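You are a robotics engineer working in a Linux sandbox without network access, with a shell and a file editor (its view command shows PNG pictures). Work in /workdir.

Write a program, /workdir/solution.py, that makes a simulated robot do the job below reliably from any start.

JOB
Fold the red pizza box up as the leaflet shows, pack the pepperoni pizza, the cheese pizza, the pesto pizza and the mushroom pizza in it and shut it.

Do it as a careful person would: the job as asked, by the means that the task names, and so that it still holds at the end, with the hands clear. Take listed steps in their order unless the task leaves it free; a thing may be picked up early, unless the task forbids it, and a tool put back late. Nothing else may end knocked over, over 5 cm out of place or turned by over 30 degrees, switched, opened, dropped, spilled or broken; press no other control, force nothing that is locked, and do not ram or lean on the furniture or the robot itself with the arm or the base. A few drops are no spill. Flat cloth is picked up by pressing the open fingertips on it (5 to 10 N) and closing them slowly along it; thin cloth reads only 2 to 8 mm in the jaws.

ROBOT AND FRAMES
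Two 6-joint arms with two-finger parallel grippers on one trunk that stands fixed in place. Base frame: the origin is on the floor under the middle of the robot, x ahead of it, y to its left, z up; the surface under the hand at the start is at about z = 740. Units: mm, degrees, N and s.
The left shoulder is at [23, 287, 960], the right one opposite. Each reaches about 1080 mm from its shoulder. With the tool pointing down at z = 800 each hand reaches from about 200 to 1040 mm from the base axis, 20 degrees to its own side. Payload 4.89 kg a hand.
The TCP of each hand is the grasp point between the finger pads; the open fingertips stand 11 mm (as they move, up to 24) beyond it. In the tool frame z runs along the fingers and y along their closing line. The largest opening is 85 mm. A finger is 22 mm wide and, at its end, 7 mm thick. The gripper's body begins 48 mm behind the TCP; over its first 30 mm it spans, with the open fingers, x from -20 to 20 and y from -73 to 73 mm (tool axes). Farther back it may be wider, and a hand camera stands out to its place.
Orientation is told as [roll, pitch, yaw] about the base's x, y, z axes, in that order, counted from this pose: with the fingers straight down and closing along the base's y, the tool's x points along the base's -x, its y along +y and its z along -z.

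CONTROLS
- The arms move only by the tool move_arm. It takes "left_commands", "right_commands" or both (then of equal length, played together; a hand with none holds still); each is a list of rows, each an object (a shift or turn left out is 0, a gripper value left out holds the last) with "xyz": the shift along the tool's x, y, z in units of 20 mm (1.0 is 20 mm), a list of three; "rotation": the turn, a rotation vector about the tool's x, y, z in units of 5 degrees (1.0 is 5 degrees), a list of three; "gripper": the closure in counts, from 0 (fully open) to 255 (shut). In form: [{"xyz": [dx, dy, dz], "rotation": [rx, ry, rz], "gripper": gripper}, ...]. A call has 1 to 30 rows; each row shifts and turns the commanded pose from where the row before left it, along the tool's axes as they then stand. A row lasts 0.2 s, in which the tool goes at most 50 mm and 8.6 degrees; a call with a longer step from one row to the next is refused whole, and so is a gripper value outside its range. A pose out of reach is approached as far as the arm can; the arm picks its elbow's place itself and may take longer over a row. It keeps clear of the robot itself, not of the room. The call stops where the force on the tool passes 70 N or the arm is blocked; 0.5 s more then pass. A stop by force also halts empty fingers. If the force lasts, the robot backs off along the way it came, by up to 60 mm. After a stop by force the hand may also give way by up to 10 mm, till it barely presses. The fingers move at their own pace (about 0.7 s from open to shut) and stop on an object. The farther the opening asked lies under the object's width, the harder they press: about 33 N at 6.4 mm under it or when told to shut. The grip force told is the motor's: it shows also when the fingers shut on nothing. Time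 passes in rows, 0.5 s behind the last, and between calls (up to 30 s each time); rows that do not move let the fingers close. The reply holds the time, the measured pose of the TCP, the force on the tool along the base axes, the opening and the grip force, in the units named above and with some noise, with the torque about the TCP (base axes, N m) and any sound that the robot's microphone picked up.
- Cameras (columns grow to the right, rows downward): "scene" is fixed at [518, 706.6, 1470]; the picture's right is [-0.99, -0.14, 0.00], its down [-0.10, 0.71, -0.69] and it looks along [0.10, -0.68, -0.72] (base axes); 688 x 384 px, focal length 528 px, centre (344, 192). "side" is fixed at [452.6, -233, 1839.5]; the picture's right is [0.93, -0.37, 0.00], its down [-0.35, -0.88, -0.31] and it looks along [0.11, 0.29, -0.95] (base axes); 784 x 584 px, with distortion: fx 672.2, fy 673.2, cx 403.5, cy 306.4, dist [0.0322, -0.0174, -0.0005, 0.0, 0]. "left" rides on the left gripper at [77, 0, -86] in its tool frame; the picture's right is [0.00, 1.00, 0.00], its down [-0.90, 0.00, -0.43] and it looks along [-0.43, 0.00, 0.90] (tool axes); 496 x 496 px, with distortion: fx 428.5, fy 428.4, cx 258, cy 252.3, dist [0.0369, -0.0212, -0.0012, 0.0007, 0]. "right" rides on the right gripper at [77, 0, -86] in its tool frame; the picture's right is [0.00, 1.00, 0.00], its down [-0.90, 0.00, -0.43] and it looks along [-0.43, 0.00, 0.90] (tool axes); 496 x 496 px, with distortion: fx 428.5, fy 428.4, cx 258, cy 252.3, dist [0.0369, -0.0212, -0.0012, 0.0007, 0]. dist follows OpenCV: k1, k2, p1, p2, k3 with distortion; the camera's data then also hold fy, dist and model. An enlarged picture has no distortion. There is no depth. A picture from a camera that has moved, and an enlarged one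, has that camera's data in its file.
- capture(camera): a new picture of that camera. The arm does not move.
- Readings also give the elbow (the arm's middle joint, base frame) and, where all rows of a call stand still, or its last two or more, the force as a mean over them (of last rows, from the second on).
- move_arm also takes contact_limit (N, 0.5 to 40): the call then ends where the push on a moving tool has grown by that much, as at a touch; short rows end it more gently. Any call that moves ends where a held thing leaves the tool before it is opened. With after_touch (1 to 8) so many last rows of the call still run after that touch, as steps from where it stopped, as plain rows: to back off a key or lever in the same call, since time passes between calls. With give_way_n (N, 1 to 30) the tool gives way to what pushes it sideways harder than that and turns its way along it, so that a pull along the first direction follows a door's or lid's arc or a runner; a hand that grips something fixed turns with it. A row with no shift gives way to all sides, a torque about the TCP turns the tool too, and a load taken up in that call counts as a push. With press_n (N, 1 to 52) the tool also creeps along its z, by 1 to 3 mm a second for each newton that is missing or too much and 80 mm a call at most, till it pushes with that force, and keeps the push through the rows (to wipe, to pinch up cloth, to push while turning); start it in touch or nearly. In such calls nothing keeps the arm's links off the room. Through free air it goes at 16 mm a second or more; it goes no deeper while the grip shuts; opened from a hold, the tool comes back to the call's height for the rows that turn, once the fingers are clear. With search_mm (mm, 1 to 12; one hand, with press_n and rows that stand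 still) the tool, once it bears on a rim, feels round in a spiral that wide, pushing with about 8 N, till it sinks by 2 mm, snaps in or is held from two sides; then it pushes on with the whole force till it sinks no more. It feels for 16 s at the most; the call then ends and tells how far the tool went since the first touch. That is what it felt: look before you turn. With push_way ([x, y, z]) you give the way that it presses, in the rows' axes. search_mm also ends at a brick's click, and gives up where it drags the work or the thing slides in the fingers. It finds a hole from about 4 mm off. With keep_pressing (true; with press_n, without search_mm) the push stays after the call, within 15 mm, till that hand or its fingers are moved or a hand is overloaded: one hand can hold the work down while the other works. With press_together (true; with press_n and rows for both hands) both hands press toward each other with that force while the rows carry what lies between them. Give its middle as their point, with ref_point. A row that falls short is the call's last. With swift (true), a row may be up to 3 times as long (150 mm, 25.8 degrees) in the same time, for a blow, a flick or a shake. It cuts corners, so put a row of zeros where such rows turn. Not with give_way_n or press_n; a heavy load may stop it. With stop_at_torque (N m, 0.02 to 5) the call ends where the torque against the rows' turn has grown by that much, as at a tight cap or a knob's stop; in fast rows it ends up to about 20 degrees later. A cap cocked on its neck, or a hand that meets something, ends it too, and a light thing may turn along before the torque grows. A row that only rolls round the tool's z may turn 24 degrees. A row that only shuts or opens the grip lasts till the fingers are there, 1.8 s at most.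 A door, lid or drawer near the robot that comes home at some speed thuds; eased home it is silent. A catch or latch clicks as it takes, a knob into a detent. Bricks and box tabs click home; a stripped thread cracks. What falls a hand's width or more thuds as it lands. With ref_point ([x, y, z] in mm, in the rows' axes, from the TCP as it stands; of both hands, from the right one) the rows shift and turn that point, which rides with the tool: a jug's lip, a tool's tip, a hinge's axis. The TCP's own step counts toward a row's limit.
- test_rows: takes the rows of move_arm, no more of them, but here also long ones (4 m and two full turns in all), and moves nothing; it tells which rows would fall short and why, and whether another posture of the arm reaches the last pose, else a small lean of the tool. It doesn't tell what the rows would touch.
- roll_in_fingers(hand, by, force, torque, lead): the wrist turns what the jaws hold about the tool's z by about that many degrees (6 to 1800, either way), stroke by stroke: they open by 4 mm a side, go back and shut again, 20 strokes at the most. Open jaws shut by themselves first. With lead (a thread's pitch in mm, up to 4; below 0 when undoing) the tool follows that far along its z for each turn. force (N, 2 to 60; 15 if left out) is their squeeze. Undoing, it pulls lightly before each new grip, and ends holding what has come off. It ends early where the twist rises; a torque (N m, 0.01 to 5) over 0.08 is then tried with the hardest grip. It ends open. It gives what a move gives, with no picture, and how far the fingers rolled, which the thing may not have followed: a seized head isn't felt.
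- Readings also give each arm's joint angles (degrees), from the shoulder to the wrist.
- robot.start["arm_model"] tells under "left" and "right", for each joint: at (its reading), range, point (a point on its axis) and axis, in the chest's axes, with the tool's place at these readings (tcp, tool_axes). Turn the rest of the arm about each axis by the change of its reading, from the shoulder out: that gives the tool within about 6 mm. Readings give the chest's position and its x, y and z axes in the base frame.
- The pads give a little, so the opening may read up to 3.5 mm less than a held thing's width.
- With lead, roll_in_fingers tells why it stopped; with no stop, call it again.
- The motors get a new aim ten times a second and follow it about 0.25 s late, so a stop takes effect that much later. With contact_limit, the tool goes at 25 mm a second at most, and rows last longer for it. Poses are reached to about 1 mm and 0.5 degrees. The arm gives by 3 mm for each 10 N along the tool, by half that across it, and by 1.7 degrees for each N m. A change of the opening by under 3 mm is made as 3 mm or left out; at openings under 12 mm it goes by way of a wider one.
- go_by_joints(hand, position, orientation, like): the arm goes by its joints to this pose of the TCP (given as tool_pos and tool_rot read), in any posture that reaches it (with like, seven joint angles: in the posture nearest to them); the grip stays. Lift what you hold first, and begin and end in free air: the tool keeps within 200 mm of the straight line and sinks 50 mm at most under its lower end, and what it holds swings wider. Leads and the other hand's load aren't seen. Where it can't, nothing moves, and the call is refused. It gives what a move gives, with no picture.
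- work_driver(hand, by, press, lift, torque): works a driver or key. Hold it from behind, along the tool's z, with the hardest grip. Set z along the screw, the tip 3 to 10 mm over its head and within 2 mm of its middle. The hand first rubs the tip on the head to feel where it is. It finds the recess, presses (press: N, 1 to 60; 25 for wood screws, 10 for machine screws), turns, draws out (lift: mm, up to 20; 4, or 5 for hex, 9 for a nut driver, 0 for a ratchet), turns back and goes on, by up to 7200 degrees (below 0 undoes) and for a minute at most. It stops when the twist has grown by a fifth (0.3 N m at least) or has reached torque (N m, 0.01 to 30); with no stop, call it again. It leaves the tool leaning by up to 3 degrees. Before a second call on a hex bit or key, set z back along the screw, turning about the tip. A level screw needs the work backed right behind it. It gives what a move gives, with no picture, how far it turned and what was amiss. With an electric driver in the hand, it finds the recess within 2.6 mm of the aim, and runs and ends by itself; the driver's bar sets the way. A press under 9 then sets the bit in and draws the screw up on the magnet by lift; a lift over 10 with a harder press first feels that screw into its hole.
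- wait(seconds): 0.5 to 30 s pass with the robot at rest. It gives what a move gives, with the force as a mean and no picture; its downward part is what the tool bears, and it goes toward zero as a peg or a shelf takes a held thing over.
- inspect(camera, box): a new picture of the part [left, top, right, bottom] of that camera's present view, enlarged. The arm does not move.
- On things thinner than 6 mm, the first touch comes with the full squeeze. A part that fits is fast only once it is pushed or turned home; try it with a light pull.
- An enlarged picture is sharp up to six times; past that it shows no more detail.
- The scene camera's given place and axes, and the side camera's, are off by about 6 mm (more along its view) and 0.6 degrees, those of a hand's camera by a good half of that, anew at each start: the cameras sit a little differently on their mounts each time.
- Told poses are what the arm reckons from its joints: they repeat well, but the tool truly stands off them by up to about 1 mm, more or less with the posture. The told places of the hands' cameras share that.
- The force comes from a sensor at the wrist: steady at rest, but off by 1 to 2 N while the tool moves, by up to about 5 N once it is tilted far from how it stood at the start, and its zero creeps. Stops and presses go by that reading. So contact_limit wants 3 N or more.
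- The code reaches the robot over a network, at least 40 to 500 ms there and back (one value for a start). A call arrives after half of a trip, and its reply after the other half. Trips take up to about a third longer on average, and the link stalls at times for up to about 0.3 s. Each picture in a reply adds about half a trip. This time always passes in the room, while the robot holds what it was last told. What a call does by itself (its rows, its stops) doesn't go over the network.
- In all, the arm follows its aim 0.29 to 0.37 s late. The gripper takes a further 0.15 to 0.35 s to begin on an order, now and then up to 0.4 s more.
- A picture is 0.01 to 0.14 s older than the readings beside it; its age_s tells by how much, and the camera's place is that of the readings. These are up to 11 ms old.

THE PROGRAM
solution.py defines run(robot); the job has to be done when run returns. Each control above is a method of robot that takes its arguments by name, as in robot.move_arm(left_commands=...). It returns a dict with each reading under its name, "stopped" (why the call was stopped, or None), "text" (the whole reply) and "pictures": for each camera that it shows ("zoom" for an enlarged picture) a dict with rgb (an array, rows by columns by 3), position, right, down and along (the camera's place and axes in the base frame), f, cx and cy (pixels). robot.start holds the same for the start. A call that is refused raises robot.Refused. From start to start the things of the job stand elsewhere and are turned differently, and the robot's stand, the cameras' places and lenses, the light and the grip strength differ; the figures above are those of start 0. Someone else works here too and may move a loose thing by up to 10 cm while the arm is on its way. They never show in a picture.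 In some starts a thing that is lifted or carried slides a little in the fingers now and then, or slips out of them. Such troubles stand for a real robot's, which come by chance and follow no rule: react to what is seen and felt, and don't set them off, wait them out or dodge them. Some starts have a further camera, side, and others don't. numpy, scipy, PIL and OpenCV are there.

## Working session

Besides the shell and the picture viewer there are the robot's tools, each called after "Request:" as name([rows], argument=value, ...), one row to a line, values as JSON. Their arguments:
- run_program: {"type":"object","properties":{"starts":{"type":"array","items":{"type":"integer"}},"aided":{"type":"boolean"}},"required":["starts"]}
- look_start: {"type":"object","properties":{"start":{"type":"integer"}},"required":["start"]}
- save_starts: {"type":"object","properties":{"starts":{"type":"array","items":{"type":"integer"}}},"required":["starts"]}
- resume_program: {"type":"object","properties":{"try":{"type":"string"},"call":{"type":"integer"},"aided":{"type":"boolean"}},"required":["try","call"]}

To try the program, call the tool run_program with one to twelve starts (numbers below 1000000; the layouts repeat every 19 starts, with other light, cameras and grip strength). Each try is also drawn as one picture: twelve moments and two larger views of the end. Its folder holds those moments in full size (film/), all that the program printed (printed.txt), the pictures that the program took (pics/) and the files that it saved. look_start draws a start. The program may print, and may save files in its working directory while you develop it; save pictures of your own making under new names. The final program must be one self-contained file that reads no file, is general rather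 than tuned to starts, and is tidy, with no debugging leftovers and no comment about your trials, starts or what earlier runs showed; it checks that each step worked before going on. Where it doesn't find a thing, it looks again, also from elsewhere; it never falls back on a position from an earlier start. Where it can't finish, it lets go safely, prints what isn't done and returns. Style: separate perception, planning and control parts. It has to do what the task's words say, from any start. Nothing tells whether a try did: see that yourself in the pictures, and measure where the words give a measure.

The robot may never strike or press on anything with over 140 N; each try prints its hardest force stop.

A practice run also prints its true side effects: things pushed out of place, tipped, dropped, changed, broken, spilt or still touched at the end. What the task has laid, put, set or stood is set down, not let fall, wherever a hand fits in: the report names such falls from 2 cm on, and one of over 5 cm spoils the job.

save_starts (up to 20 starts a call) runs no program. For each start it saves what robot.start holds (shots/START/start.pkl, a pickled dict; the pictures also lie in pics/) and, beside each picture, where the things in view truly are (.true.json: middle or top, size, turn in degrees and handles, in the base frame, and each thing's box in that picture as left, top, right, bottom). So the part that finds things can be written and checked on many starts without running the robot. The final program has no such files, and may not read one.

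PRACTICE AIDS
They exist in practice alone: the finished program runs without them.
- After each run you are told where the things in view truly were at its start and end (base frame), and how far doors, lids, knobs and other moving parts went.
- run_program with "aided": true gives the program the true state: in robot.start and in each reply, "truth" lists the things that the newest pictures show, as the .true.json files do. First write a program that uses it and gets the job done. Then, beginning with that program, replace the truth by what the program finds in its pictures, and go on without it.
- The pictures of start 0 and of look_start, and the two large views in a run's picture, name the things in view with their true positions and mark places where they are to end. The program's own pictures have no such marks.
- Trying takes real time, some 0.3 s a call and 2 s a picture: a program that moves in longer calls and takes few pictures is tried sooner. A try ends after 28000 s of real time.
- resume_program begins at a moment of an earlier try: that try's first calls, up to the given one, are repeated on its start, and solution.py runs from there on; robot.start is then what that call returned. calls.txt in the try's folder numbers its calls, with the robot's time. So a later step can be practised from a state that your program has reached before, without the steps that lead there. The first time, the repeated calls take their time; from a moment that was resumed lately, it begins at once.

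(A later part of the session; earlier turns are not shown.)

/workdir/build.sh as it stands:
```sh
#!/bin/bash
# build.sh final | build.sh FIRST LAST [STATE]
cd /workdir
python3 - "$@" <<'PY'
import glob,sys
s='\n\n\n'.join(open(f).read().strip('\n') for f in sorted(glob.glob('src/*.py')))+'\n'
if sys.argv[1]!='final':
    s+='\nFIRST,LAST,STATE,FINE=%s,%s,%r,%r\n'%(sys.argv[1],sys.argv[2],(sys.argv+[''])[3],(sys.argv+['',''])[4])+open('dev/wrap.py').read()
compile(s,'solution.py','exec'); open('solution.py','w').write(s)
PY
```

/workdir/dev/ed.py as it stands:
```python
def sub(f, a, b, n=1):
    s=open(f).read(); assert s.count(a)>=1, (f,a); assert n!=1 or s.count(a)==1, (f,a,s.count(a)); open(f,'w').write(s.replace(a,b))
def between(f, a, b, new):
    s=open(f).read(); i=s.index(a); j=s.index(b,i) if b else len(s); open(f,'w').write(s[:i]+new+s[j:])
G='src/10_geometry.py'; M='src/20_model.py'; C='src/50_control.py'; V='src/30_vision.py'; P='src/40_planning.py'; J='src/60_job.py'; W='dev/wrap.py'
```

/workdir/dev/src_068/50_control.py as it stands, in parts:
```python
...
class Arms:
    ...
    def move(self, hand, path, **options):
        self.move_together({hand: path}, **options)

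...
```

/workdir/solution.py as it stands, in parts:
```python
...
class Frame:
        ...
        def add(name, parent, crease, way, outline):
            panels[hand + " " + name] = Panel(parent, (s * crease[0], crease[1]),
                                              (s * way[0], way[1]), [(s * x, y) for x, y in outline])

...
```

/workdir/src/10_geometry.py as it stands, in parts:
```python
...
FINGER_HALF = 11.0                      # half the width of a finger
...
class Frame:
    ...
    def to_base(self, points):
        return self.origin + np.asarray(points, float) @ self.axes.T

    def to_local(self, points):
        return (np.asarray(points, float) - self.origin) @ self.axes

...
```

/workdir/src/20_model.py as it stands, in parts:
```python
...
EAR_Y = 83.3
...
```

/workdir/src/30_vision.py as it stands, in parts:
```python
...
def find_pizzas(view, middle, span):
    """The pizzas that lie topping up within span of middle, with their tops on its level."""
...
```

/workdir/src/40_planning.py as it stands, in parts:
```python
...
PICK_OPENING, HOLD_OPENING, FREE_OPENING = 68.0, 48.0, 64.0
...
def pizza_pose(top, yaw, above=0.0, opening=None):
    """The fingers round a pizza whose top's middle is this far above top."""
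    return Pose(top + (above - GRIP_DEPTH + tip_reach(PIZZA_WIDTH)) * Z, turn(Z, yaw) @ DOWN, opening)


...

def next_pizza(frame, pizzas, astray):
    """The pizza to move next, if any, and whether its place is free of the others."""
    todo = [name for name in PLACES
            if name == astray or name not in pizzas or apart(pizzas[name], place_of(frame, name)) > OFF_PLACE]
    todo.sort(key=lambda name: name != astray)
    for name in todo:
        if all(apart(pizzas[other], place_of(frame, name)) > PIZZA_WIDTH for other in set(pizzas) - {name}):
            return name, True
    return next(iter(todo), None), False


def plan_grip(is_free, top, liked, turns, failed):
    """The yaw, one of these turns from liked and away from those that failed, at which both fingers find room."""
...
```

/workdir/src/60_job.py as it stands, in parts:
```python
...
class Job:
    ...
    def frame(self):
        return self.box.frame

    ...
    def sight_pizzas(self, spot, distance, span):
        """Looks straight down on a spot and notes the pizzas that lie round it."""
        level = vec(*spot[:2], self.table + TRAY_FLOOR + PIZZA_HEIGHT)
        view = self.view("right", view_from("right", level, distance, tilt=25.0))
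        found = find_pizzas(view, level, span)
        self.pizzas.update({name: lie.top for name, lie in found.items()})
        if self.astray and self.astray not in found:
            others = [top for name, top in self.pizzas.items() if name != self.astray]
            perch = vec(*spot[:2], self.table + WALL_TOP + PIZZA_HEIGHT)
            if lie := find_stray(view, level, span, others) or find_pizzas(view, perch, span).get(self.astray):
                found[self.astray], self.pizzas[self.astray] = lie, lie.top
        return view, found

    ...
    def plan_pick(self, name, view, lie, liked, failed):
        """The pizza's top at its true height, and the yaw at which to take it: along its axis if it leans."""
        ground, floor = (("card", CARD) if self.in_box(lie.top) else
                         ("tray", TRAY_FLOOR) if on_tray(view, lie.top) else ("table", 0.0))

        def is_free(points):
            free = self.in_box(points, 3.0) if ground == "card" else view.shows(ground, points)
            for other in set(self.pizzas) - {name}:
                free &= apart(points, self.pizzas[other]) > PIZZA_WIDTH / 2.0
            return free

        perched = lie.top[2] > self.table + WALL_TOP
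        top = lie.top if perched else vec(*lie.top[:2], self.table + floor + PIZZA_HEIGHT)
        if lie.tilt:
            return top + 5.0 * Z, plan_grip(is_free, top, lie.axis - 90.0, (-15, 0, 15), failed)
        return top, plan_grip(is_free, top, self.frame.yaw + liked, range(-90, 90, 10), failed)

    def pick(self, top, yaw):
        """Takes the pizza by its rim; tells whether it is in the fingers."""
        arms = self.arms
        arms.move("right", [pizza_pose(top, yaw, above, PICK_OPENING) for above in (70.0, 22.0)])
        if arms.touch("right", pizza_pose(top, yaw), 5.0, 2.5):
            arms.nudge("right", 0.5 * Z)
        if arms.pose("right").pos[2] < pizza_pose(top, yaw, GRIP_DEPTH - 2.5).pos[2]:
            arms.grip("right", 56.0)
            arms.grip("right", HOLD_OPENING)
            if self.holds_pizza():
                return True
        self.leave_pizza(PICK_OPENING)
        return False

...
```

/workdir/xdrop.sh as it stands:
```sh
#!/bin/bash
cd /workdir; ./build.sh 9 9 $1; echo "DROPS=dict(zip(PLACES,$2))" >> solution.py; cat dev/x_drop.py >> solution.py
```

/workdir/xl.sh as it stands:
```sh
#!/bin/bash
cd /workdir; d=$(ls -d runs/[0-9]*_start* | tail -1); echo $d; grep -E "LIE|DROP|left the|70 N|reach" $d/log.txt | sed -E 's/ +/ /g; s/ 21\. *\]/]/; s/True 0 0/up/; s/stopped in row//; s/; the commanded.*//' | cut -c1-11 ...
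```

```bash
cd /workdir && PYTHONPATH=dev python3 - <<'E'
from ed import *
sub(P,'''def next_pizza(frame, pizzas, astray):''','''def over_wall(frame, top):
    """Whether a pizza seen at top is too near a wall of the box to lie flat beside it."""
    return abs(np.abs(frame.to_local(top)[:2]).max() - EAR_Y) < 21.0


def off_wall(frame, point):
    """The point, moved so far from the nearest wall of the box that a finger passes it."""
    local = frame.to_local(point)
    axis = np.abs(local[:2]).argmax()
    beyond = abs(local[axis]) - EAR_Y
    local[axis] = np.sign(local[axis]) * (EAR_Y + np.sign(beyond) * max(abs(beyond), FINGER_HALF + 8.0))
    return frame.to_base(local)


def next_pizza(frame, pizzas, astray):''')
sub(J,'''        found = find_pizzas(view, level, span)
''','''        found = {name: lie for name, lie in find_pizzas(view, level, span).items()
                 if not over_wall(self.frame, lie.top)}
''')
sub(J,'''            return top + 5.0 * Z, plan_grip(is_free, top, lie.axis - 90.0, (-15, 0, 15), failed)''',
'''            top = off_wall(self.frame, top)
            return top + 5.0 * Z, plan_grip(is_free, top, lie.axis - 90.0, (-15, 0, 15), failed)''')
sub(J,'''        arms.move("right", [pizza_pose(top, yaw, above, PICK_OPENING) for above in (70.0, 22.0)])
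''','''        arms.move("right", [pizza_pose(top, yaw, above, PICK_OPENING) for above in (80.0, 55.0)])
''')
E
cat dev/x_drop.py; cat dev/wrap.py | head -80
./xdrop.sh 066_start17 "([(-82,0),(-55,25)],[(-35,25)],[(-40,25)],[(-50,25)])"
```

```text
_carry0 = Job.carry
def carry(self, name, path):
    if len(path) == 4 and DROPS[name]:
        y, v = DROPS[name].pop(0); arms = self.arms
        if not _carry0(self, name, path[:3]): return False
        at = lambda yy, op=None, step=25.: path[2]._replace(pos=path[2].pos + self.frame.axes @ vec(0, yy + 140, 0), opening=op, step=step)
        if v: arms.move("right", [at(y - 2 * v, None, v), at(y + 3 * v, 56., v)], settle=0)
        else: arms.move("right", [at(y)]); arms.grip("right", 55.0)
        self.pizzas[name] = path[3].pos; self.carrying = False
        arms.nudge("right", 70 * Z, 20.)
        log('DROPPED', name, y, v)
        return False
    return _carry0(self, name, path)
Job.carry = carry
_fp0 = Job.find_pizza
def find_pizza(self, name):
    view, lie = _fp0(self, name); t = TR[name + ' pizza']
    log('LIE', name, self.frame.to_local(lie.top), *lie[1:], 'true', self.frame.to_local(t['centre']), t.get('tilt'))
    return view, lie
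Job.find_pizza = find_pizza


# ---------------- development wrapper ----------------
import pickle, sys, time as _time
np.set_printoptions(precision=1, suppress=True, linewidth=220)
LOG = open('log.txt', 'w')
def log(*a): print(*a, file=LOG, flush=True)
TR = {}; FRESH = set(); NCALL = [0]; SHOWN = {}
SHORT = lambda n: ''.join(w[0] for w in n.split()) if ' ' in n else n
def tframe():
    t = TR.get('red pizza box')
    if not t: return None
    L = {'left side': (-81.5, 0), 'right side': (81.5, 0), 'back wall': (0, 86.6), 'front wall': (0, -86.6)}
    A = [(0, 0)]; B = [t['centre'][:2]]
    for n, p in L.items():
        if 'red pizza box ' + n in FRESH: A.append(p); B.append(TR['red pizza box ' + n]['pivot'][:2])
    A = np.array(A, float); B = np.array(B, float); y = t['yaw']
    if len(A) > 2:
        a = A - A.mean(0); c = B - B.mean(0)
        y += np.clip(wrap(np.degrees(np.arctan2((a[:, 0] * c[:, 1] - a[:, 1] * c[:, 0]).sum(), (a * c).sum())) - y), -.5, .5)
    return Frame([*(B - A @ turn(Z, y)[:2, :2].T).mean(0), 740], y)
def tbends(): return {n[14:].replace('lid ', '').replace('lid', 'lid'): t['now'] for n, t in TR.items() if 'now' in t and n in FRESH}
class Spy:
    def __init__(s, r): s.r = r; s.Refused = r.Refused; s.start = r.start; s.take(r.start)
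    def take(s, r):
        if r.get('truth'):
            FRESH.clear()
            for t in r['truth']: TR[t['name']] = t; FRESH.add(t['name'])
        return r
    def __getattr__(s, k):
        def f(**kw):
            NCALL[0] += 1; r = s.take(getattr(s.r, k)(**kw))
            for l in r['text'].split('\n'):
                if 'heard' in l or 'stopped' in l or 'reach' in l or 'keep' in l and 'clear' in l: log('   #', l[:170])
            return r
        return f
def held(arms, f):
    if f.f_code.co_name not in ('carry', 'lower', 'touch', 'pick'): return ()
    P = [(np.linalg.norm(d), n[:3], d) for n, t in TR.items() if n.endswith(' pizza') and n in FRESH for d in [np.array(t['centre']) - arms.pose('right').pos]]
    return min(P, key=lambda p: p[0])[1:] if P and min(p[0] for p in P) < 80 else ()
_run0 = Arms._run
def _run(self, paths, *a, **kw):
    if a: return _run0(self, paths, *a, **kw)
    f = sys._getframe(1)
    while f.f_code.co_name in ('move', 'move_together', 'nudge', 'lead', 'grip', '_run'): f = f.f_back
    if f.f_code.co_name in FINE.split(',') and len(paths) == 1 and len(list(paths.values())[0]) > 1:
        (h, P), = paths.items()
        for p in P:
            r = _run(self, {h: [p]}, **kw)
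            if r: break
        return r
    r = _run0(self, paths, **kw); F = tframe() or (JOB[0].box.frame if JOB[0].box else None)
    if 'dev' in FINE:
        for h in paths:
            p, a = self.pose(h), self.aim[h]
            log('      dev', f.f_code.co_name, h[0], p.pos - a.pos, np.round(Rotation.from_matrix(p.rot @ a.rot.T).as_rotvec(degrees=True), 2).tolist(), [l[:100] for l in self.reading['text'].split('\n') if ':' not in l[:32] and 'as was asked' not in l and 'allow' not in l and l.strip()] or '')
    if F and f.f_code.co_name not in ('view', 'park', 'survey', 'bear', 'pin', 'unpin', 'unload', 'let_go'):
        b = tbends(); ch = {SHORT(n): round(v) for n, v in b.items() if abs(v - SHOWN.get(n, 0)) > 1.5}; SHOWN.update({n: v for n, v in b.items() if SHORT(n) in ch})
        j = JOB[0].box.frame
        log('  ', NCALL[0], f.f_code.co_name, *[x for h in paths for x in (h[0], F.to_local(self.point(h, fingertip())), self.force(h) @ F.axes, self.opening(h), self.reading[h + '_grasp_force'])], ch or '', *held(self, f), 'box', j.to_local(F.origin)[:2], round(wrap(F.yaw - j.yaw), 1))
    return r
Arms._run = _run
_fit0 = fit_box
def fit_box(views, box, creases=(), loose=True, **kw):
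    fit = _fit0(views, box, creases, loose, **kw); F = tframe(); b = tbends()
    log(' FIT', sys._getframe(1).f_code.co_name, 'err', *((F.to_local(fit.box.frame.origin)[:2], round(wrap(fit.box.frame.yaw - F.yaw), 1)) if F else (fit.box.frame.origin, fit.box.frame.yaw)), {SHORT(n): (round(float(fit.box.bends[n]), 1), b.get(n)) for n in creases} or '', 'sp', fit.spread, fit.support, fit.seat if kw else '')
    return fit
JOB = [None]
_steps0 = Job.steps
def steps(self):
    JOB[0] = self; out = []
    for i, (name, fn) in enumerate(_steps0(self)):
        if not FIRST <= i <= LAST: continue
        def g(name=name, fn=fn, i=i):
            F = tframe(); log('STEP', i, name, 'call', NCALL[0], 't', self.arms.reading['t'], *((F.origin, round(F.yaw, 1)) if F else ()), {SHORT(n[14:].replace('lid ', '')): round(t['now']) for n, t in TR.items() if abs(t.get('now', 0)) > 1})
            pickle.dump(({k: v for k, v in vars(self).items() if k not in ('arms', 'box', 'views')}, self.box and (self.frame.origin, self.frame.yaw, self.box.bends), {h: tuple(p) for h, p in self.arms.aim.items()}, self.arms.unloaded, NCALL[0]), open('state%d.pkl' % i, 'wb'))
            fn()
            if i == LAST: g(name='end', fn=lambda: None, i=i + 1)
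        out.append((name, g))
    if FIRST:
```

Request:
resume_program(try="066_start17", call=275, aided=true)

```text
start 17: the program ran to its end; ended at 1198 s after 189 calls; force stops 0; side effects: none; picture: runs/074_start17/film.png
truly, at the start (base frame, mm): red pizza box middle [720.0, -18.0, 741.0], turned 30.0 degrees; pepperoni pizza middle [760.0, -446.0, 753.0], turned 85.0 degrees; red pizza box inside top [719.0, -16.0, 743.0], turned 30.0 degrees; cheese pizza middle [767.0, -358.0, 753.0], turned 125.0 degrees; pesto pizza middle [672.0, -438.0, 753.0], turned 165.0 degrees; mushroom pizza middle [679.0, -351.0, 753.0], turned -155.0 degrees; red pizza box left back ear middle [578.0, 22.0, 741.0], turned to 0.0 degrees (shut 90.0, open 0.0); red pizza box left lid wing middle [533.0, 118.0, 741.0], turned to 0.0 degrees (shut 90.0, open 0.0); red pizza box back wall middle [666.0, 74.0, 741.0], turned to -0.0 degrees (shut 90.0, open 0.0); red pizza box left side middle [632.0, -70.0, 741.0], turned to 0.0 degrees (shut 90.0, open 0.0); red pizza box lid middle [614.0, 162.0, 741.0], turned to 0.0 degrees (shut 90.0, open 0.0); red pizza box right back ear middle [754.0, 126.0, 741.0], turned to 0.0 degrees (shut 90.0, open 0.0); red pizza box lid flap middle [565.0, 246.0, 741.0], turned to 0.0 degrees (shut 90.0, open 0.0); red pizza box right lid wing middle [693.0, 212.0, 741.0], turned to 0.0 degrees (shut 90.0, open 0.0); red pizza box left front ear middle [688.0, -163.0, 741.0], turned to -0.0 degrees (shut 90.0, open 0.0); red pizza box right side middle [808.0, 34.0, 741.0], turned to 0.0 degrees (shut 90.0, open 0.0)
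truly, at the end (base frame, mm): red pizza box middle [591.0, 39.0, 741.0], turned -1.0 degrees; pepperoni pizza middle [622.0, 72.0, 751.0], turned 13.0 degrees; red pizza box inside top [591.0, 41.0, 743.0], turned -1.0 degrees; cheese pizza middle [560.0, 72.0, 751.0], turned 124.0 degrees; pesto pizza middle [621.0, 9.0, 751.0], turned 153.0 degrees; mushroom pizza middle [558.0, 9.0, 751.0], turned -137.0 degrees; red pizza box wall top middle [590.0, -44.0, 783.0], turned to 90.3 degrees (shut 90.0, open 0.0); red pizza box right side middle [673.0, 38.0, 762.0], turned to 89.0 degrees (shut 90.0, open 0.0); red pizza box right lid wing middle [672.0, 210.0, 835.0], turned to 86.9 degrees (shut 90.0, open 0.0); red pizza box inner wall middle [590.0, -40.0, 762.0], turned to 88.7 degrees (shut 90.0, open 0.0); red pizza box front wall middle [590.0, -47.0, 762.0], turned to 89.3 degrees (shut 90.0, open 0.0); red pizza box lid flap middle [595.0, 279.0, 890.0], turned to 56.2 degrees (shut 90.0, open 0.0); red pizza box right back ear middle [651.0, 122.0, 762.0], turned to 89.7 degrees (shut 90.0, open 0.0); red pizza box lid middle [594.0, 219.0, 821.0], turned to -0.4 degrees (shut 90.0, open 0.0); red pizza box left lid wing middle [518.0, 213.0, 835.0], turned to 93.5 degrees (shut 90.0, open 0.0); red pizza box left side middle [509.0, 41.0, 762.0], turned to 89.0 degrees (shut 90.0, open 0.0)
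truly, parts that move: red pizza box left back ear turns from 90 (shut) to 0 (open) degrees: 0 at the start, 0 to 87.8 on the way, 87.8 at the end; red pizza box left lid wing turns from 90 (shut) to 0 (open) degrees: 0 at the start, 0 to 93.5 on the way, 93.5 at the end; red pizza box back wall turns from 90 (shut) to 0 (open) degrees: -0 at the start, -0 to 41.3 on the way, 40.7 at the end; red pizza box left side turns from 90 (shut) to 0 (open) degrees: 0 at the start, 0 to 89 on the way, 89 at the end; red pizza box lid turns from 90 (shut) to 0 (open) degrees: 0 at the start, -0.4 to 0 on the way, -0.4 at the end; red pizza box right back ear turns from 90 (shut) to 0 (open) degrees: 0 at the start, 0 to 89.7 on the way, 89.7 at the end; red pizza box lid flap turns from 90 (shut) to 0 (open) degrees: 0 at the start, 0 to 56.2 on the way, 56.2 at the end; red pizza box right lid wing turns from 90 (shut) to 0 (open) degrees: 0 at the start, 0 to 86.9 on the way, 86.9 at the end
The box is folded, packed and shut.
```

```bash
cd /workdir && ./xl.sh
```

```text
runs/074_start17
LIE pepperoni [ 170.8 -483.9] up true [ 170.8 -483.6 13. ] 0
DROPPED pepperoni -82 0
LIE pepperoni [ 31.7 -82.8 59.5] up true [ 31.9 -81.7 52. ] 0
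LIE cheese [ 177.5 -397.] up true [ 177.5 -395.8 13. ] 0
DROPPED cheese -35 25
LIE cheese [-32.6 -55.2] up true [-30.9 -55. 28. ] 48
LIE cheese [-39.2 20.6] up true [-38.8 21. 11. ] 0
LIE pesto [ 86.1 -477.1] up true [ 86.1 -475.8 13. ] 0
DROPPED pesto -40 25
LIE pesto [ 28.6 -62.7] False 60 0 true [ 31. -60.6 29. ] 58
LIE pesto [ 0.3 -167.9] up true [ 0.2 -167.8 8. ] 0
LIE mushroom [ 93.1 -389.9] up true [ 92.1 -388.7 13. ] 0
DROPPED mushroom -50 25
LIE mushroom [-33.2 -68.4] False 90 0 true [-31.8 -67.4 29. ] 90
LIE mushroom [ 2.4 -171.5] up true [ 0.7 -171.4 8. ] 0
The box is folded, packed and shut.
```

```bash
cd /workdir && grep -E "LIE|DROP|touch|pick|#" runs/074_start17/log.txt | sed -E 's/ +/ /g' | cut -c1-170 | head -90
```

```text
LIE pepperoni [ 170.8 -483.9 21. ] True 0 0 true [ 170.8 -483.6 13. ] 0
 288 pick r [ 175. -482.5 59.6] [-0.7 -0.4 -0. ] 68.0 0.2 {'iw': 89, 'wt': 90, 'fw': 89, 'lw': 94, 'rw': 87, 'flap': 56} pep [ 1.1 -0.3 -70.6] box [-0.1 1.1] -0.6
 289 touch r [ 176.4 -483.2 5. ] [-0.6 -0.2 0.6] 68.0 0.0 pep [ -0.2 0.4 -16. ] box [-0.1 1.1] -0.6
 290 pick r [ 176.4 -483.2 5.1] [-0.5 -0.1 0.6] 56.1 0.1 pep [ -0.2 0.4 -16.1] box [-0.1 1.1] -0.6
 291 pick r [ 176.4 -483.3 5.1] [-0.6 -0.1 2.1] 51.7 18.1 pep [ -0.2 0.4 -16.1] box [-0.1 1.1] -0.6
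DROPPED pepperoni -82 0
LIE pepperoni [ 31.7 -82.8 59.5] True 0 0 true [ 31.9 -81.7 52. ] 0
 304 pick r [ 32.1 -83.8 98.4] [-1. -0. 0.6] 68.4 0.0 {'rfe': 90} pep [ -0.2 1.3 -70.4] box [0.4 0.8] -0.2
 305 touch r [ 32.3 -84. 42.7] [-0.6 -0.5 0.8] 68.4 0.1 pep [ -0.5 1.5 -14.7] box [0.4 0.8] -0.2
 306 pick r [ 32.4 -84. 42.7] [-0.6 -0.1 0.9] 56.3 0.0 pep [ -0.6 1.5 -14.7] box [0.4 0.8] -0.2
 307 pick r [ 32.3 -84. 42.8] [-0.8 -0.2 0.9] 51.7 20.3 pep [ -0.5 1.5 -14.8] box [0.4 0.8] -0.2
 310 touch r [31.2 32.4 15.5] [-0.7 -0.3 0.9] 51.7 20.8 pep [ 0.2 0.2 -14.5] box [0.4 0.8] -0.2
 # stopped in row 11 (right hand): the force on the tool changed by as much as was asked; the commanded pose now lies on the row's line, as far along as the tool got
 311 touch r [30.5 32.4 1.8] [-0.9 -0.2 1.2] 51.7 20.1 pep [ -0.1 0.2 -14.8] box [0.4 0.8] -0.2
LIE cheese [ 177.5 -397. 21. ] True 0 0 true [ 177.5 -395.8 13. ] 0
 320 pick r [ 179.4 -396.9 59.8] [-0.9 -0.6 0.6] 68.4 0.0 che [ 0.3 1.2 -70.8] box [0.1 0.9] -0.3
 321 touch r [ 179.5 -397.2 4.8] [-1.2 -0.4 0.6] 68.4 0.1 che [ 0.2 1.5 -15.8] box [0.1 0.9] -0.3
 322 pick r [ 179.5 -397.2 4.8] [-1.5 -0.4 0.6] 56.3 0.0 che [ 0.2 1.5 -15.8] box [0.1 0.9] -0.3
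 323 pick r [ 179.5 -397.2 4.9] [-1.4 -0.3 0.7] 51.9 17.7 che [ 0.2 0.5 -15.9] box [0.1 0.9] -0.3
DROPPED cheese -35 25
LIE cheese [-32.6 -55.2 21. ] True 0 0 true [-30.9 -55. 28. ] 48
 335 pick r [-32.3 -56.2 57.3] [-0.4 -0.2 0.4] 68.4 0.0 che [ 1.7 0.1 -53.3] box [-0.1 1.1] -0.3
 336 touch r [-31.7 -56.1 2.4] [-1. 0.4 0.4] 68.4 0.0 che [0.9 0.9 1.6] box [-0.7 1.1] -0.5
 337 pick r [-31.7 -56.1 2.3] [-1.2 0.4 0.4] 56.3 0.0 che [0.9 0.9 1.7] box [-0.7 1.1] -0.5
 338 pick r [-32. -56. 2.4] [-1.2 0.3 0.4] 52.4 17.4 che [-0.2 0.9 1.6] box [-0.5 1.1] -0.3
 341 touch r [-31.1 31.3 15.9] [-1.1 -0.2 -0.2] 52.4 17.9 che [-0.1 0.5 1.1] box [-0.5 1.1] -0.3
 # stopped in row 11 (right hand): the force on the tool changed by as much as was asked; the commanded pose now lies on the row's line, as far along as the tool got
 342 touch r [-30.3 31.2 2.4] [-0.7 -0.8 0.8] 52.4 16.7 che [0.1 0.6 1.6] box [-0.5 1.1] -0.3
LIE cheese [-39.2 20.6 21. ] True 0 0 true [-38.8 21. 11. ] 0
 351 pick r [-39.5 19.8 57.1] [-0.7 0.2 0.5] 68.0 0.1 che [ 0.5 -0.1 -70.1] box [0.2 1.2] -0.1
 352 touch r [-39.1 19.6 2.3] [-1.9 -0.3 0.6] 68.0 0.1 che [ 0.1 0.1 -15.3] box [0.2 1.2] -0.1
 353 pick r [-39.1 19.6 2.4] [-1.8 -0.2 0.6] 56.1 0.0 che [ 0.1 0.1 -15.4] box [0.2 1.2] -0.1
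 354 pick r [-39.1 19.6 2.4] [-1.8 -0.2 0.6] 51.7 17.6 che [ 0.1 0.1 -15.4] box [0.2 1.2] -0.1
 357 touch r [-31.4 31.9 15.3] [-1.1 -0.2 -0.1] 51.7 17.1 che [ -0.7 -0.1 -15.3] box [0.2 1.2] -0.1
 # stopped in row 11 (right hand): the force on the tool changed by as much as was asked; the commanded pose now lies on the row's line, as far along as the tool got
 358 touch r [-31.7 31.8 2.3] [-0.8 0. 1. ] 51.7 17.8 che [ -0.4 0. -15.3] box [0.2 1.2] -0.1
LIE pesto [ 86.1 -477.1 21. ] True 0 0 true [ 86.1 -475.8 13. ] 0
 367 pick r [ 87.9 -477.8 60. ] [-0.9 -0.6 0.5] 68.4 0.0 pes [ 0.1 1.4 -71. ] box [0.8 1. ] -0.3
 368 touch r [ 88.6 -477.6 4.4] [-0.5 -0.4 0.1] 68.4 0.0 pes [ -0.6 1.2 -15.4] box [0.8 1. ] -0.3
 369 pick r [ 88.6 -477.6 4.4] [-0.5 -0.3 0.2] 56.3 0.0 pes [ -0.6 1.2 -15.4] box [0.8 1. ] -0.3
 370 pick r [ 88.5 -477.5 4.5] [-0.5 -0.3 0.2] 51.9 21.4 pes [ -0.5 1.1 -15.5] box [0.8 1. ] -0.3
DROPPED pesto -40 25
LIE pesto [ 28.6 -62.7 21. ] False 60 0 true [ 31. -60.6 29. ] 58
 382 pick r [ 29. -63.3 62. ] [-0.7 -0.1 0.3] 68.4 0.1 pes [ 2. 1.9 -57. ] box [0.2 0.9] -0.1
 383 touch r [ 28.5 -63.5 7.6] [-0.9 0.1 0.3] 68.4 0.0 pes [ 2.5 2.1 -2.6] box [0.2 0.9] -0.1
 384 pick r [ 28.9 -63.4 7.6] [-0.8 -0.1 0.5] 56.3 0.1 pes [-0.5 2.1 -2.6] box [-0. 0.9] -0.3
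 385 pick r [ 28.8 -63.4 7.6] [-0.8 -0.1 0.4] 51.3 17.2 pes [-0.4 2.1 -2.6] box [-0. 0.9] -0.3
 # stopped in row 19 (right hand): the force on the tool changed by as much as was asked; the commanded pose now lies on the row's line, as far along as the tool got
 389 touch r [ 1.3 -150.4 4.4] [-0.6 -0.7 0.8] 51.3 17.2 pes [-0.6 2.6 -2.4] box [-0. 0.9] -0.3
LIE pesto [ 0.3 -167.9 21. ] True 0 0 true [ 0.2 -167.8 8. ] 0
 398 pick r [ 1.2 -169.5 54.6] [-0.9 -0.5 0. ] 68.0 0.1 pes [ -0.3 0.8 -70.6] box [0.1 1. ] -0.2
 399 touch r [ 1. -168.5 -0.9] [-1.7 -0.8 0.3] 68.0 0.0 pes [ -0.1 -0.2 -15.1] box [0.1 1. ] -0.2
 400 pick r [ 0.9 -168.5 -0.9] [-1.9 -0.8 0.2] 56.1 0.1 pes [ 0. -0.2 -15.1] box [0.1 1. ] -0.2
 401 pick r [ 0.9 -168.5 -0.8] [-1.9 -0.8 0.3] 51.9 17.5 pes [ -1. -0.2 -15.2] box [0.1 1. ] -0.2
 406 touch r [ 30.7 -29.9 15.3] [-0.8 0. 0.2] 51.9 17.4 pes [ 0.2 0.6 -14.3] box [0.1 1. ] -0.2
 # stopped in row 11 (right hand): the force on the tool changed by as much as was asked; the commanded pose now lies on the row's line, as far along as the tool got
 407 touch r [ 31.4 -29.6 2.3] [-1.4 -0.7 1.5] 51.9 17.7 pes [ -0.6 0.3 -15.3] box [0.1 1. ] -0.2
LIE mushroom [ 93.1 -389.9 21. ] True 0 0 true [ 92.1 -388.7 13. ] 0
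 416 pick r [ 93.6 -391.2 59.7] [-0.9 -0.2 0.4] 68.0 0.1 mus [ -0.6 1.6 -70.7] box [0.2 1.2] -0.2
 417 touch r [ 94.3 -390.9 5. ] [-1.6 0. 1. ] 68.0 0.2 mus [ -1.3 1.3 -16. ] box [0.2 1.2] -0.2
 418 pick r [ 94.2 -390.9 5. ] [-1.5 -0.2 1. ] 56.1 0.0 mus [ -1.2 1.3 -16. ] box [0.2 1.2] -0.2
 419 pick r [ 94.2 -390.9 5. ] [-1.4 -0.1 1. ] 51.9 21.5 mus [ -0.2 0.3 -16. ] box [0.2 1.2] -0.2
DROPPED mushroom -50 25
LIE mushroom [-33.2 -68.4 21. ] False 90 0 true [-31.8 -67.4 29. ] 90
 431 pick r [-32.3 -64.7 62.6] [-1.4 -0.1 0.4] 68.4 0.1 mus [ 0.7 -3.5 -57.6] box [0. 0.7] -0.2
 432 touch r [-31.8 -65.4 7.1] [-1.4 -0.6 0.5] 68.4 0.1 mus [ 1.4 -2.7 -2.1] box [-0.8 0.3] -0.5
 433 pick r [-31.9 -65.3 7.1] [-1.2 -0.7 0.5] 56.3 0.0 mus [-1.5 -2.7 -2.1] box [-0.8 0.3] -0.5
 434 pick r [-32.3 -65.4 7.1] [-1.2 -0.7 0.5] 51.7 17.3 mus [-0.5 -2.6 -2.1] box [-0.4 0.3] -0.5
 # stopped in row 15 (right hand): the force on the tool changed by as much as was asked; the commanded pose now lies on the row's line, as far along as the tool got
 438 touch r [ 1.2 -144.8 11.1] [ 0.5 -0.5 0.8] 51.3 17.8 mus [-0.2 -0.2 -3.5] box [-0.4 0.3] -0.5
LIE mushroom [ 2.4 -171.5 21. ] True 0 0 true [ 0.7 -171.4 8. ] 0
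 447 pick r [ 3.4 -172.4 55.2] [-0.4 -0.5 0.3] 68.0 0.1 mus [ -2.1 0.1 -71.2] box [0.3 1. ] -0.3
 448 touch r [ 3.4 -172.5 -0.9] [-1.7 -0.3 0.6] 68.0 0.1 mus [ -2.1 0.2 -15.1] box [0.3 1. ] -0.3
 449 pick r [ 3.6 -172.4 -0.9] [-1.6 -0.4 1. ] 56.1 0.1 mus [ -2.1 0.2 -15.1] box [0.3 1. ] -0.3
 450 pick r [ 3.6 -172.4 -0.8] [-1.7 -0.4 1.1] 51.9 20.6 mus [ -1.1 -0.8 -15.2] box [0.3 1. ] -0.3
 455 touch r [-31.1 -30. 15.5] [-0.5 -0.2 0.1] 51.9 21.3 mus [ -1.5 -1. -14.5] box [0.3 1. ] -0.3
 # stopped in row 11 (right hand): the force on the tool changed by as much as was asked; the commanded pose now lies on the row's line, as far along as the tool got
 456 touch r [-31.7 -29.9 2.5] [-0.5 -0.7 1.5] 51.9 20.6 mus [ -1.2 -1. -15.5] box [0.5 1. ] -0.1
```

```bash
cd /workdir && ./build.sh final && awk 'length>120' solution.py; python3 - <<'E'
import re,ast
s=open('solution.py').read(); t=ast.parse(s)
names=set()
for n in ast.walk(t):
    if isinstance(n,(ast.FunctionDef,ast.ClassDef)): names.add(n.name)
for n in t.body:
    if isinstance(n,ast.Assign):
        for tg in n.targets:
            for x in ast.walk(tg):
                if isinstance(x,ast.Name): names.add(x.id)
    if isinstance(n,(ast.Import,ast.ImportFrom)):
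        for a in n.names: names.add(a.asname or a.name)
print([n for n in names if len(re.findall(r'\b'+n+r'\b',s))<2])
E
wc -l solution.py; cp solution.py dev/solution_075.py; rm -rf dev/src_075; cp -r src dev/src_075; cat sum.sh
```

```text
['run']
1720 solution.py
#!/bin/bash
# sum.sh RUNPREFIX : last steps of each start
for d in /workdir/runs/$1_*; do echo "== $(basename $d)"; grep -E "70 N|reach|blocked|left the tool" $d/log.txt | cut -c1-90; grep -E "^STEP" $d/log.txt | tail -${2:-1} | sed "s/'//g; s/ 740\. *\]/]/; s/STEP \([0-9]*\) .* call/\1/" | cut -c1-230; tail -3 $d/printed.txt | cut -c1-300; done; date
```

Request:
run_program(starts=[228,229,230,231,232,233,234,235,236,237,238,239])

```text
start 228: the program ran to its end; ended at 1140 s after 438 calls; force stops 0; side effects: none; picture: runs/075_start228/film.png
truly, at the start (base frame, mm): red pizza box middle [496.0, 100.0, 741.0], turned -105.0 degrees; pepperoni pizza middle [626.0, -300.0, 753.0], turned 74.0 degrees; red pizza box inside top [498.0, 99.0, 743.0], turned -105.0 degrees; cheese pizza middle [650.0, -215.0, 753.0], turned 114.0 degrees; pesto pizza middle [541.0, -275.0, 753.0], turned 154.0 degrees; mushroom pizza middle [566.0, -191.0, 753.0], turned -166.0 degrees; red pizza box left side middle [523.0, 199.0, 741.0], turned to 0.0 degrees (shut 90.0, open 0.0); red pizza box left back ear middle [626.0, 170.0, 741.0], turned to 0.0 degrees (shut 90.0, open 0.0); red pizza box back wall middle [600.0, 72.0, 741.0], turned to -0.0 degrees (shut 90.0, open 0.0); red pizza box left front ear middle [418.0, 227.0, 741.0], turned to -0.0 degrees (shut 90.0, open 0.0); red pizza box front wall middle [393.0, 128.0, 741.0], turned to -0.0 degrees (shut 90.0, open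 0.0); red pizza box wall top middle [370.0, 134.0, 741.0], turned to 0.0 degrees (shut 90.0, open 0.0); pizza project tray middle [596.0, -245.0, 748.0], turned 74.0 degrees; red pizza box right side middle [469.0, 1.0, 741.0], turned to 0.0 degrees (shut 90.0, open 0.0); red pizza box inner wall middle [347.0, 141.0, 741.0], turned to 0.0 degrees (shut 90.0, open 0.0); red pizza box left lid wing middle [725.0, 134.0, 741.0], turned to 0.0 degrees (shut 90.0, open 0.0)
truly, at the end (base frame, mm): red pizza box middle [609.0, 82.0, 741.0], turned -1.0 degrees; pepperoni pizza middle [642.0, 114.0, 751.0], turned 104.0 degrees; red pizza box inside top [609.0, 84.0, 743.0], turned -1.0 degrees; cheese pizza middle [580.0, 115.0, 751.0], turned 125.0 degrees; pesto pizza middle [641.0, 50.0, 751.0], turned 134.0 degrees; mushroom pizza middle [578.0, 50.0, 751.0], turned -163.0 degrees; red pizza box left lid wing middle [534.0, 88.0, 765.0], turned to 96.8 degrees (shut 90.0, open 0.0); red pizza box left side middle [528.0, 83.0, 762.0], turned to 89.4 degrees (shut 90.0, open 0.0); red pizza box lid middle [609.0, 90.0, 780.0], turned to 94.5 degrees (shut 90.0, open 0.0); red pizza box left back ear middle [552.0, 167.0, 762.0], turned to 89.3 degrees (shut 90.0, open 0.0); red pizza box wall top middle [608.0, -1.0, 783.0], turned to 90.0 degrees (shut 90.0, open 0.0); red pizza box left front ear middle [552.0, 0.0, 762.0], turned to 89.5 degrees (shut 90.0, open 0.0); red pizza box back wall middle [610.0, 170.0, 762.0], turned to 87.0 degrees (shut 90.0, open 0.0); red pizza box lid flap middle [609.0, 7.0, 762.0], turned to 85.0 degrees (shut 90.0, open 0.0); red pizza box inner wall middle [608.0, 3.0, 762.0], turned to 89.0 degrees (shut 90.0, open 0.0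); red pizza box front wall middle [608.0, -4.0, 762.0], turned to 89.3 degrees (shut 90.0, open 0.0)
truly, parts that move: red pizza box left side turns from 90 (shut) to 0 (open) degrees: 0 at the start, 0 to 148.7 on the way, 89.4 at the end; red pizza box left back ear turns from 90 (shut) to 0 (open) degrees: 0 at the start, -37.6 to 152.4 on the way, 89.3 at the end; red pizza box back wall turns from 90 (shut) to 0 (open) degrees: -0 at the start, -0 to 90.6 on the way, 87 at the end; red pizza box left front ear turns from 90 (shut) to 0 (open) degrees: -0 at the start, -37.7 to 150.5 on the way, 89.5 at the end; red pizza box front wall turns from 90 (shut) to 0 (open) degrees: -0 at the start, -0 to 90.7 on the way, 89.3 at the end; red pizza box wall top turns from 90 (shut) to 0 (open) degrees: 0 at the start, 0 to 98.2 on the way, 90 at the end; red pizza box right side turns from 90 (shut) to 0 (open) degrees: 0 at the start, 0 to 144.5 on the way, 89.4 at the end; red pizza box inner wall turns from 90 (shut) to 0 (open) degrees: 0 at the start, -1.4 to 109.4 on the way, 89 at the end
The box is folded, packed and shut.

start 229: the program ran to its end; ended at 1071 s after 400 calls; force stops 0; side effects: none; picture: runs/075_start229/film.png
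truly, at the start (base frame, mm): red pizza box middle [525.0, 74.0, 741.0], turned -31.0 degrees; pepperoni pizza middle [573.0, -289.0, 753.0], turned 37.0 degrees; red pizza box inside top [526.0, 76.0, 743.0], turned -31.0 degrees; cheese pizza middle [643.0, -235.0, 753.0], turned 77.0 degrees; pesto pizza middle [520.0, -219.0, 753.0], turned 117.0 degrees; mushroom pizza middle [590.0, -166.0, 753.0], turned 157.0 degrees; pizza project tray middle [581.0, -227.0, 748.0], turned 37.0 degrees; red pizza box right side middle [613.0, 22.0, 741.0], turned to 0.0 degrees (shut 90.0, open 0.0); red pizza box back wall middle [580.0, 167.0, 741.0], turned to -0.0 degrees (shut 90.0, open 0.0); red pizza box front wall middle [471.0, -18.0, 741.0], turned to -0.0 degrees (shut 90.0, open 0.0); red pizza box right back ear middle [667.0, 114.0, 741.0], turned to 0.0 degrees (shut 90.0, open 0.0); red pizza box right front ear middle [558.0, -71.0, 741.0], turned to -0.0 degrees (shut 90.0, open 0.0); red pizza box left side middle [437.0, 126.0, 741.0], turned to 0.0 degrees (shut 90.0, open 0.0); red pizza box wall top middle [459.0, -39.0, 741.0], turned to -0.0 degrees (shut 90.0, open 0.0); red pizza box inner wall middle [447.0, -59.0, 741.0], turned to 0.0 degrees (shut 90.0, open 0.0); red pizza box left back ear middle [492.0, 218.0, 741.0], turned to 0.0 degrees (shut 90.0, open 0.0)
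truly, at the end (base frame, mm): red pizza box middle [587.0, 126.0, 741.0], turned -2.0 degrees; pepperoni pizza middle [619.0, 157.0, 751.0], turned 97.0 degrees; red pizza box inside top [587.0, 128.0, 743.0], turned -2.0 degrees; cheese pizza middle [557.0, 159.0, 751.0], turned 107.0 degrees; pesto pizza middle [618.0, 93.0, 751.0], turned 117.0 degrees; mushroom pizza middle [556.0, 95.0, 751.0], turned 157.0 degrees; red pizza box left lid wing middle [512.0, 133.0, 765.0], turned to 93.2 degrees (shut 90.0, open 0.0); red pizza box left side middle [506.0, 129.0, 762.0], turned to 89.3 degrees (shut 90.0, open 0.0); red pizza box lid middle [588.0, 133.0, 781.0], turned to 94.2 degrees (shut 90.0, open 0.0); red pizza box left back ear middle [532.0, 212.0, 762.0], turned to 89.3 degrees (shut 90.0, open 0.0); red pizza box left front ear middle [529.0, 45.0, 762.0], turned to 89.5 degrees (shut 90.0, open 0.0); red pizza box wall top middle [585.0, 43.0, 783.0], turned to 90.1 degrees (shut 90.0, open 0.0); red pizza box lid flap middle [585.0, 51.0, 763.0], turned to 85.2 degrees (shut 90.0, open 0.0); red pizza box inner wall middle [585.0, 47.0, 762.0], turned to 89.0 degrees (shut 90.0, open 0.0); red pizza box front wall middle [585.0, 40.0, 762.0], turned to 89.3 degrees (shut 90.0, open 0.0); red pizza box back wall middle [590.0, 214.0, 762.0], turned to 87.0 degrees (shut 90.0, open 0.0)
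truly, parts that move: red pizza box right side turns from 90 (shut) to 0 (open) degrees: 0 at the start, 0 to 143.9 on the way, 89.3 at the end; red pizza box back wall turns from 90 (shut) to 0 (open) degrees: -0 at the start, -0 to 90.6 on the way, 87 at the end; red pizza box front wall turns from 90 (shut) to 0 (open) degrees: -0 at the start, -0 to 90.7 on the way, 89.3 at the end; red pizza box right back ear turns from 90 (shut) to 0 (open) degrees: 0 at the start, -22.2 to 149.4 on the way, 89.3 at the end; red pizza box right front ear turns from 90 (shut) to 0 (open) degrees: -0 at the start, -22.2 to 146.8 on the way, 89.5 at the end; red pizza box left side turns from 90 (shut) to 0 (open) degrees: 0 at the start, 0 to 146.4 on the way, 89.3 at the end; red pizza box wall top turns from 90 (shut) to 0 (open) degrees: -0 at the start, -0 to 98.2 on the way, 90.1 at the end; red pizza box inner wall turns from 90 (shut) to 0 (open) degrees: 0 at the start, -1.4 to 110.6 on the way, 89 at the end
The box is folded, packed and shut.

start 230: the program ran to its end; ended at 1076 s after 403 calls; force stops 0; side effects: none; picture: runs/075_start230/film.png
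truly, at the start (base frame, mm): red pizza box middle [475.0, -31.0, 741.0], turned -51.0 degrees; pepperoni pizza middle [450.0, -464.0, 753.0], turned 18.0 degrees; red pizza box inside top [476.0, -30.0, 743.0], turned -51.0 degrees; cheese pizza middle [534.0, -438.0, 753.0], turned 58.0 degrees; pesto pizza middle [423.0, -381.0, 753.0], turned 98.0 degrees; mushroom pizza middle [507.0, -354.0, 753.0], turned 138.0 degrees; red pizza box right side middle [539.0, -110.0, 741.0], turned to 0.0 degrees (shut 90.0, open 0.0); red pizza box front wall middle [391.0, -98.0, 741.0], turned to -0.0 degrees (shut 90.0, open 0.0); red pizza box right front ear middle [455.0, -178.0, 741.0], turned to -0.0 degrees (shut 90.0, open 0.0); red pizza box wall top middle [373.0, -113.0, 741.0], turned to -0.0 degrees (shut 90.0, open 0.0); red pizza box inner wall middle [355.0, -128.0, 741.0], turned to 0.0 degrees (shut 90.0, open 0.0); red pizza box left side middle [410.0, 49.0, 741.0], turned to 0.0 degrees (shut 90.0, open 0.0); red pizza box back wall middle [558.0, 37.0, 741.0], turned to -0.0 degrees (shut 90.0, open 0.0); red pizza box left front ear middle [326.0, -20.0, 741.0], turned to -0.0 degrees (shut 90.0, open 0.0); red pizza box right back ear middle [622.0, -43.0, 741.0], turned to 0.0 degrees (shut 90.0, open 0.0); pizza project tray middle [479.0, -409.0, 748.0], turned 18.0 degrees
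truly, at the end (base frame, mm): red pizza box middle [593.0, 37.0, 741.0], turned -3.0 degrees; pepperoni pizza middle [624.0, 68.0, 751.0], turned 8.0 degrees; red pizza box inside top [593.0, 38.0, 743.0], turned -3.0 degrees; cheese pizza middle [561.0, 72.0, 751.0], turned 54.0 degrees; pesto pizza middle [621.0, 4.0, 751.0], turned 68.0 degrees; mushroom pizza middle [559.0, 8.0, 751.0], turned 167.0 degrees; red pizza box left lid wing middle [516.0, 45.0, 765.0], turned to 87.2 degrees (shut 90.0, open 0.0); red pizza box left side middle [511.0, 41.0, 762.0], turned to 89.3 degrees (shut 90.0, open 0.0); red pizza box lid middle [593.0, 44.0, 781.0], turned to 94.2 degrees (shut 90.0, open 0.0); red pizza box left back ear middle [539.0, 123.0, 762.0], turned to 89.3 degrees (shut 90.0, open 0.0); red pizza box left front ear middle [533.0, -44.0, 762.0], turned to 89.5 degrees (shut 90.0, open 0.0); red pizza box wall top middle [589.0, -47.0, 782.0], turned to 90.9 degrees (shut 90.0, open 0.0); red pizza box lid flap middle [589.0, -39.0, 763.0], turned to 85.2 degrees (shut 90.0, open 0.0); red pizza box inner wall middle [589.0, -43.0, 762.0], turned to 88.1 degrees (shut 90.0, open 0.0); red pizza box back wall middle [597.0, 124.0, 762.0], turned to 87.0 degrees (shut 90.0, open 0.0); red pizza box front wall middle [589.0, -50.0, 762.0], turned to 89.3 degrees (shut 90.0, open 0.0)
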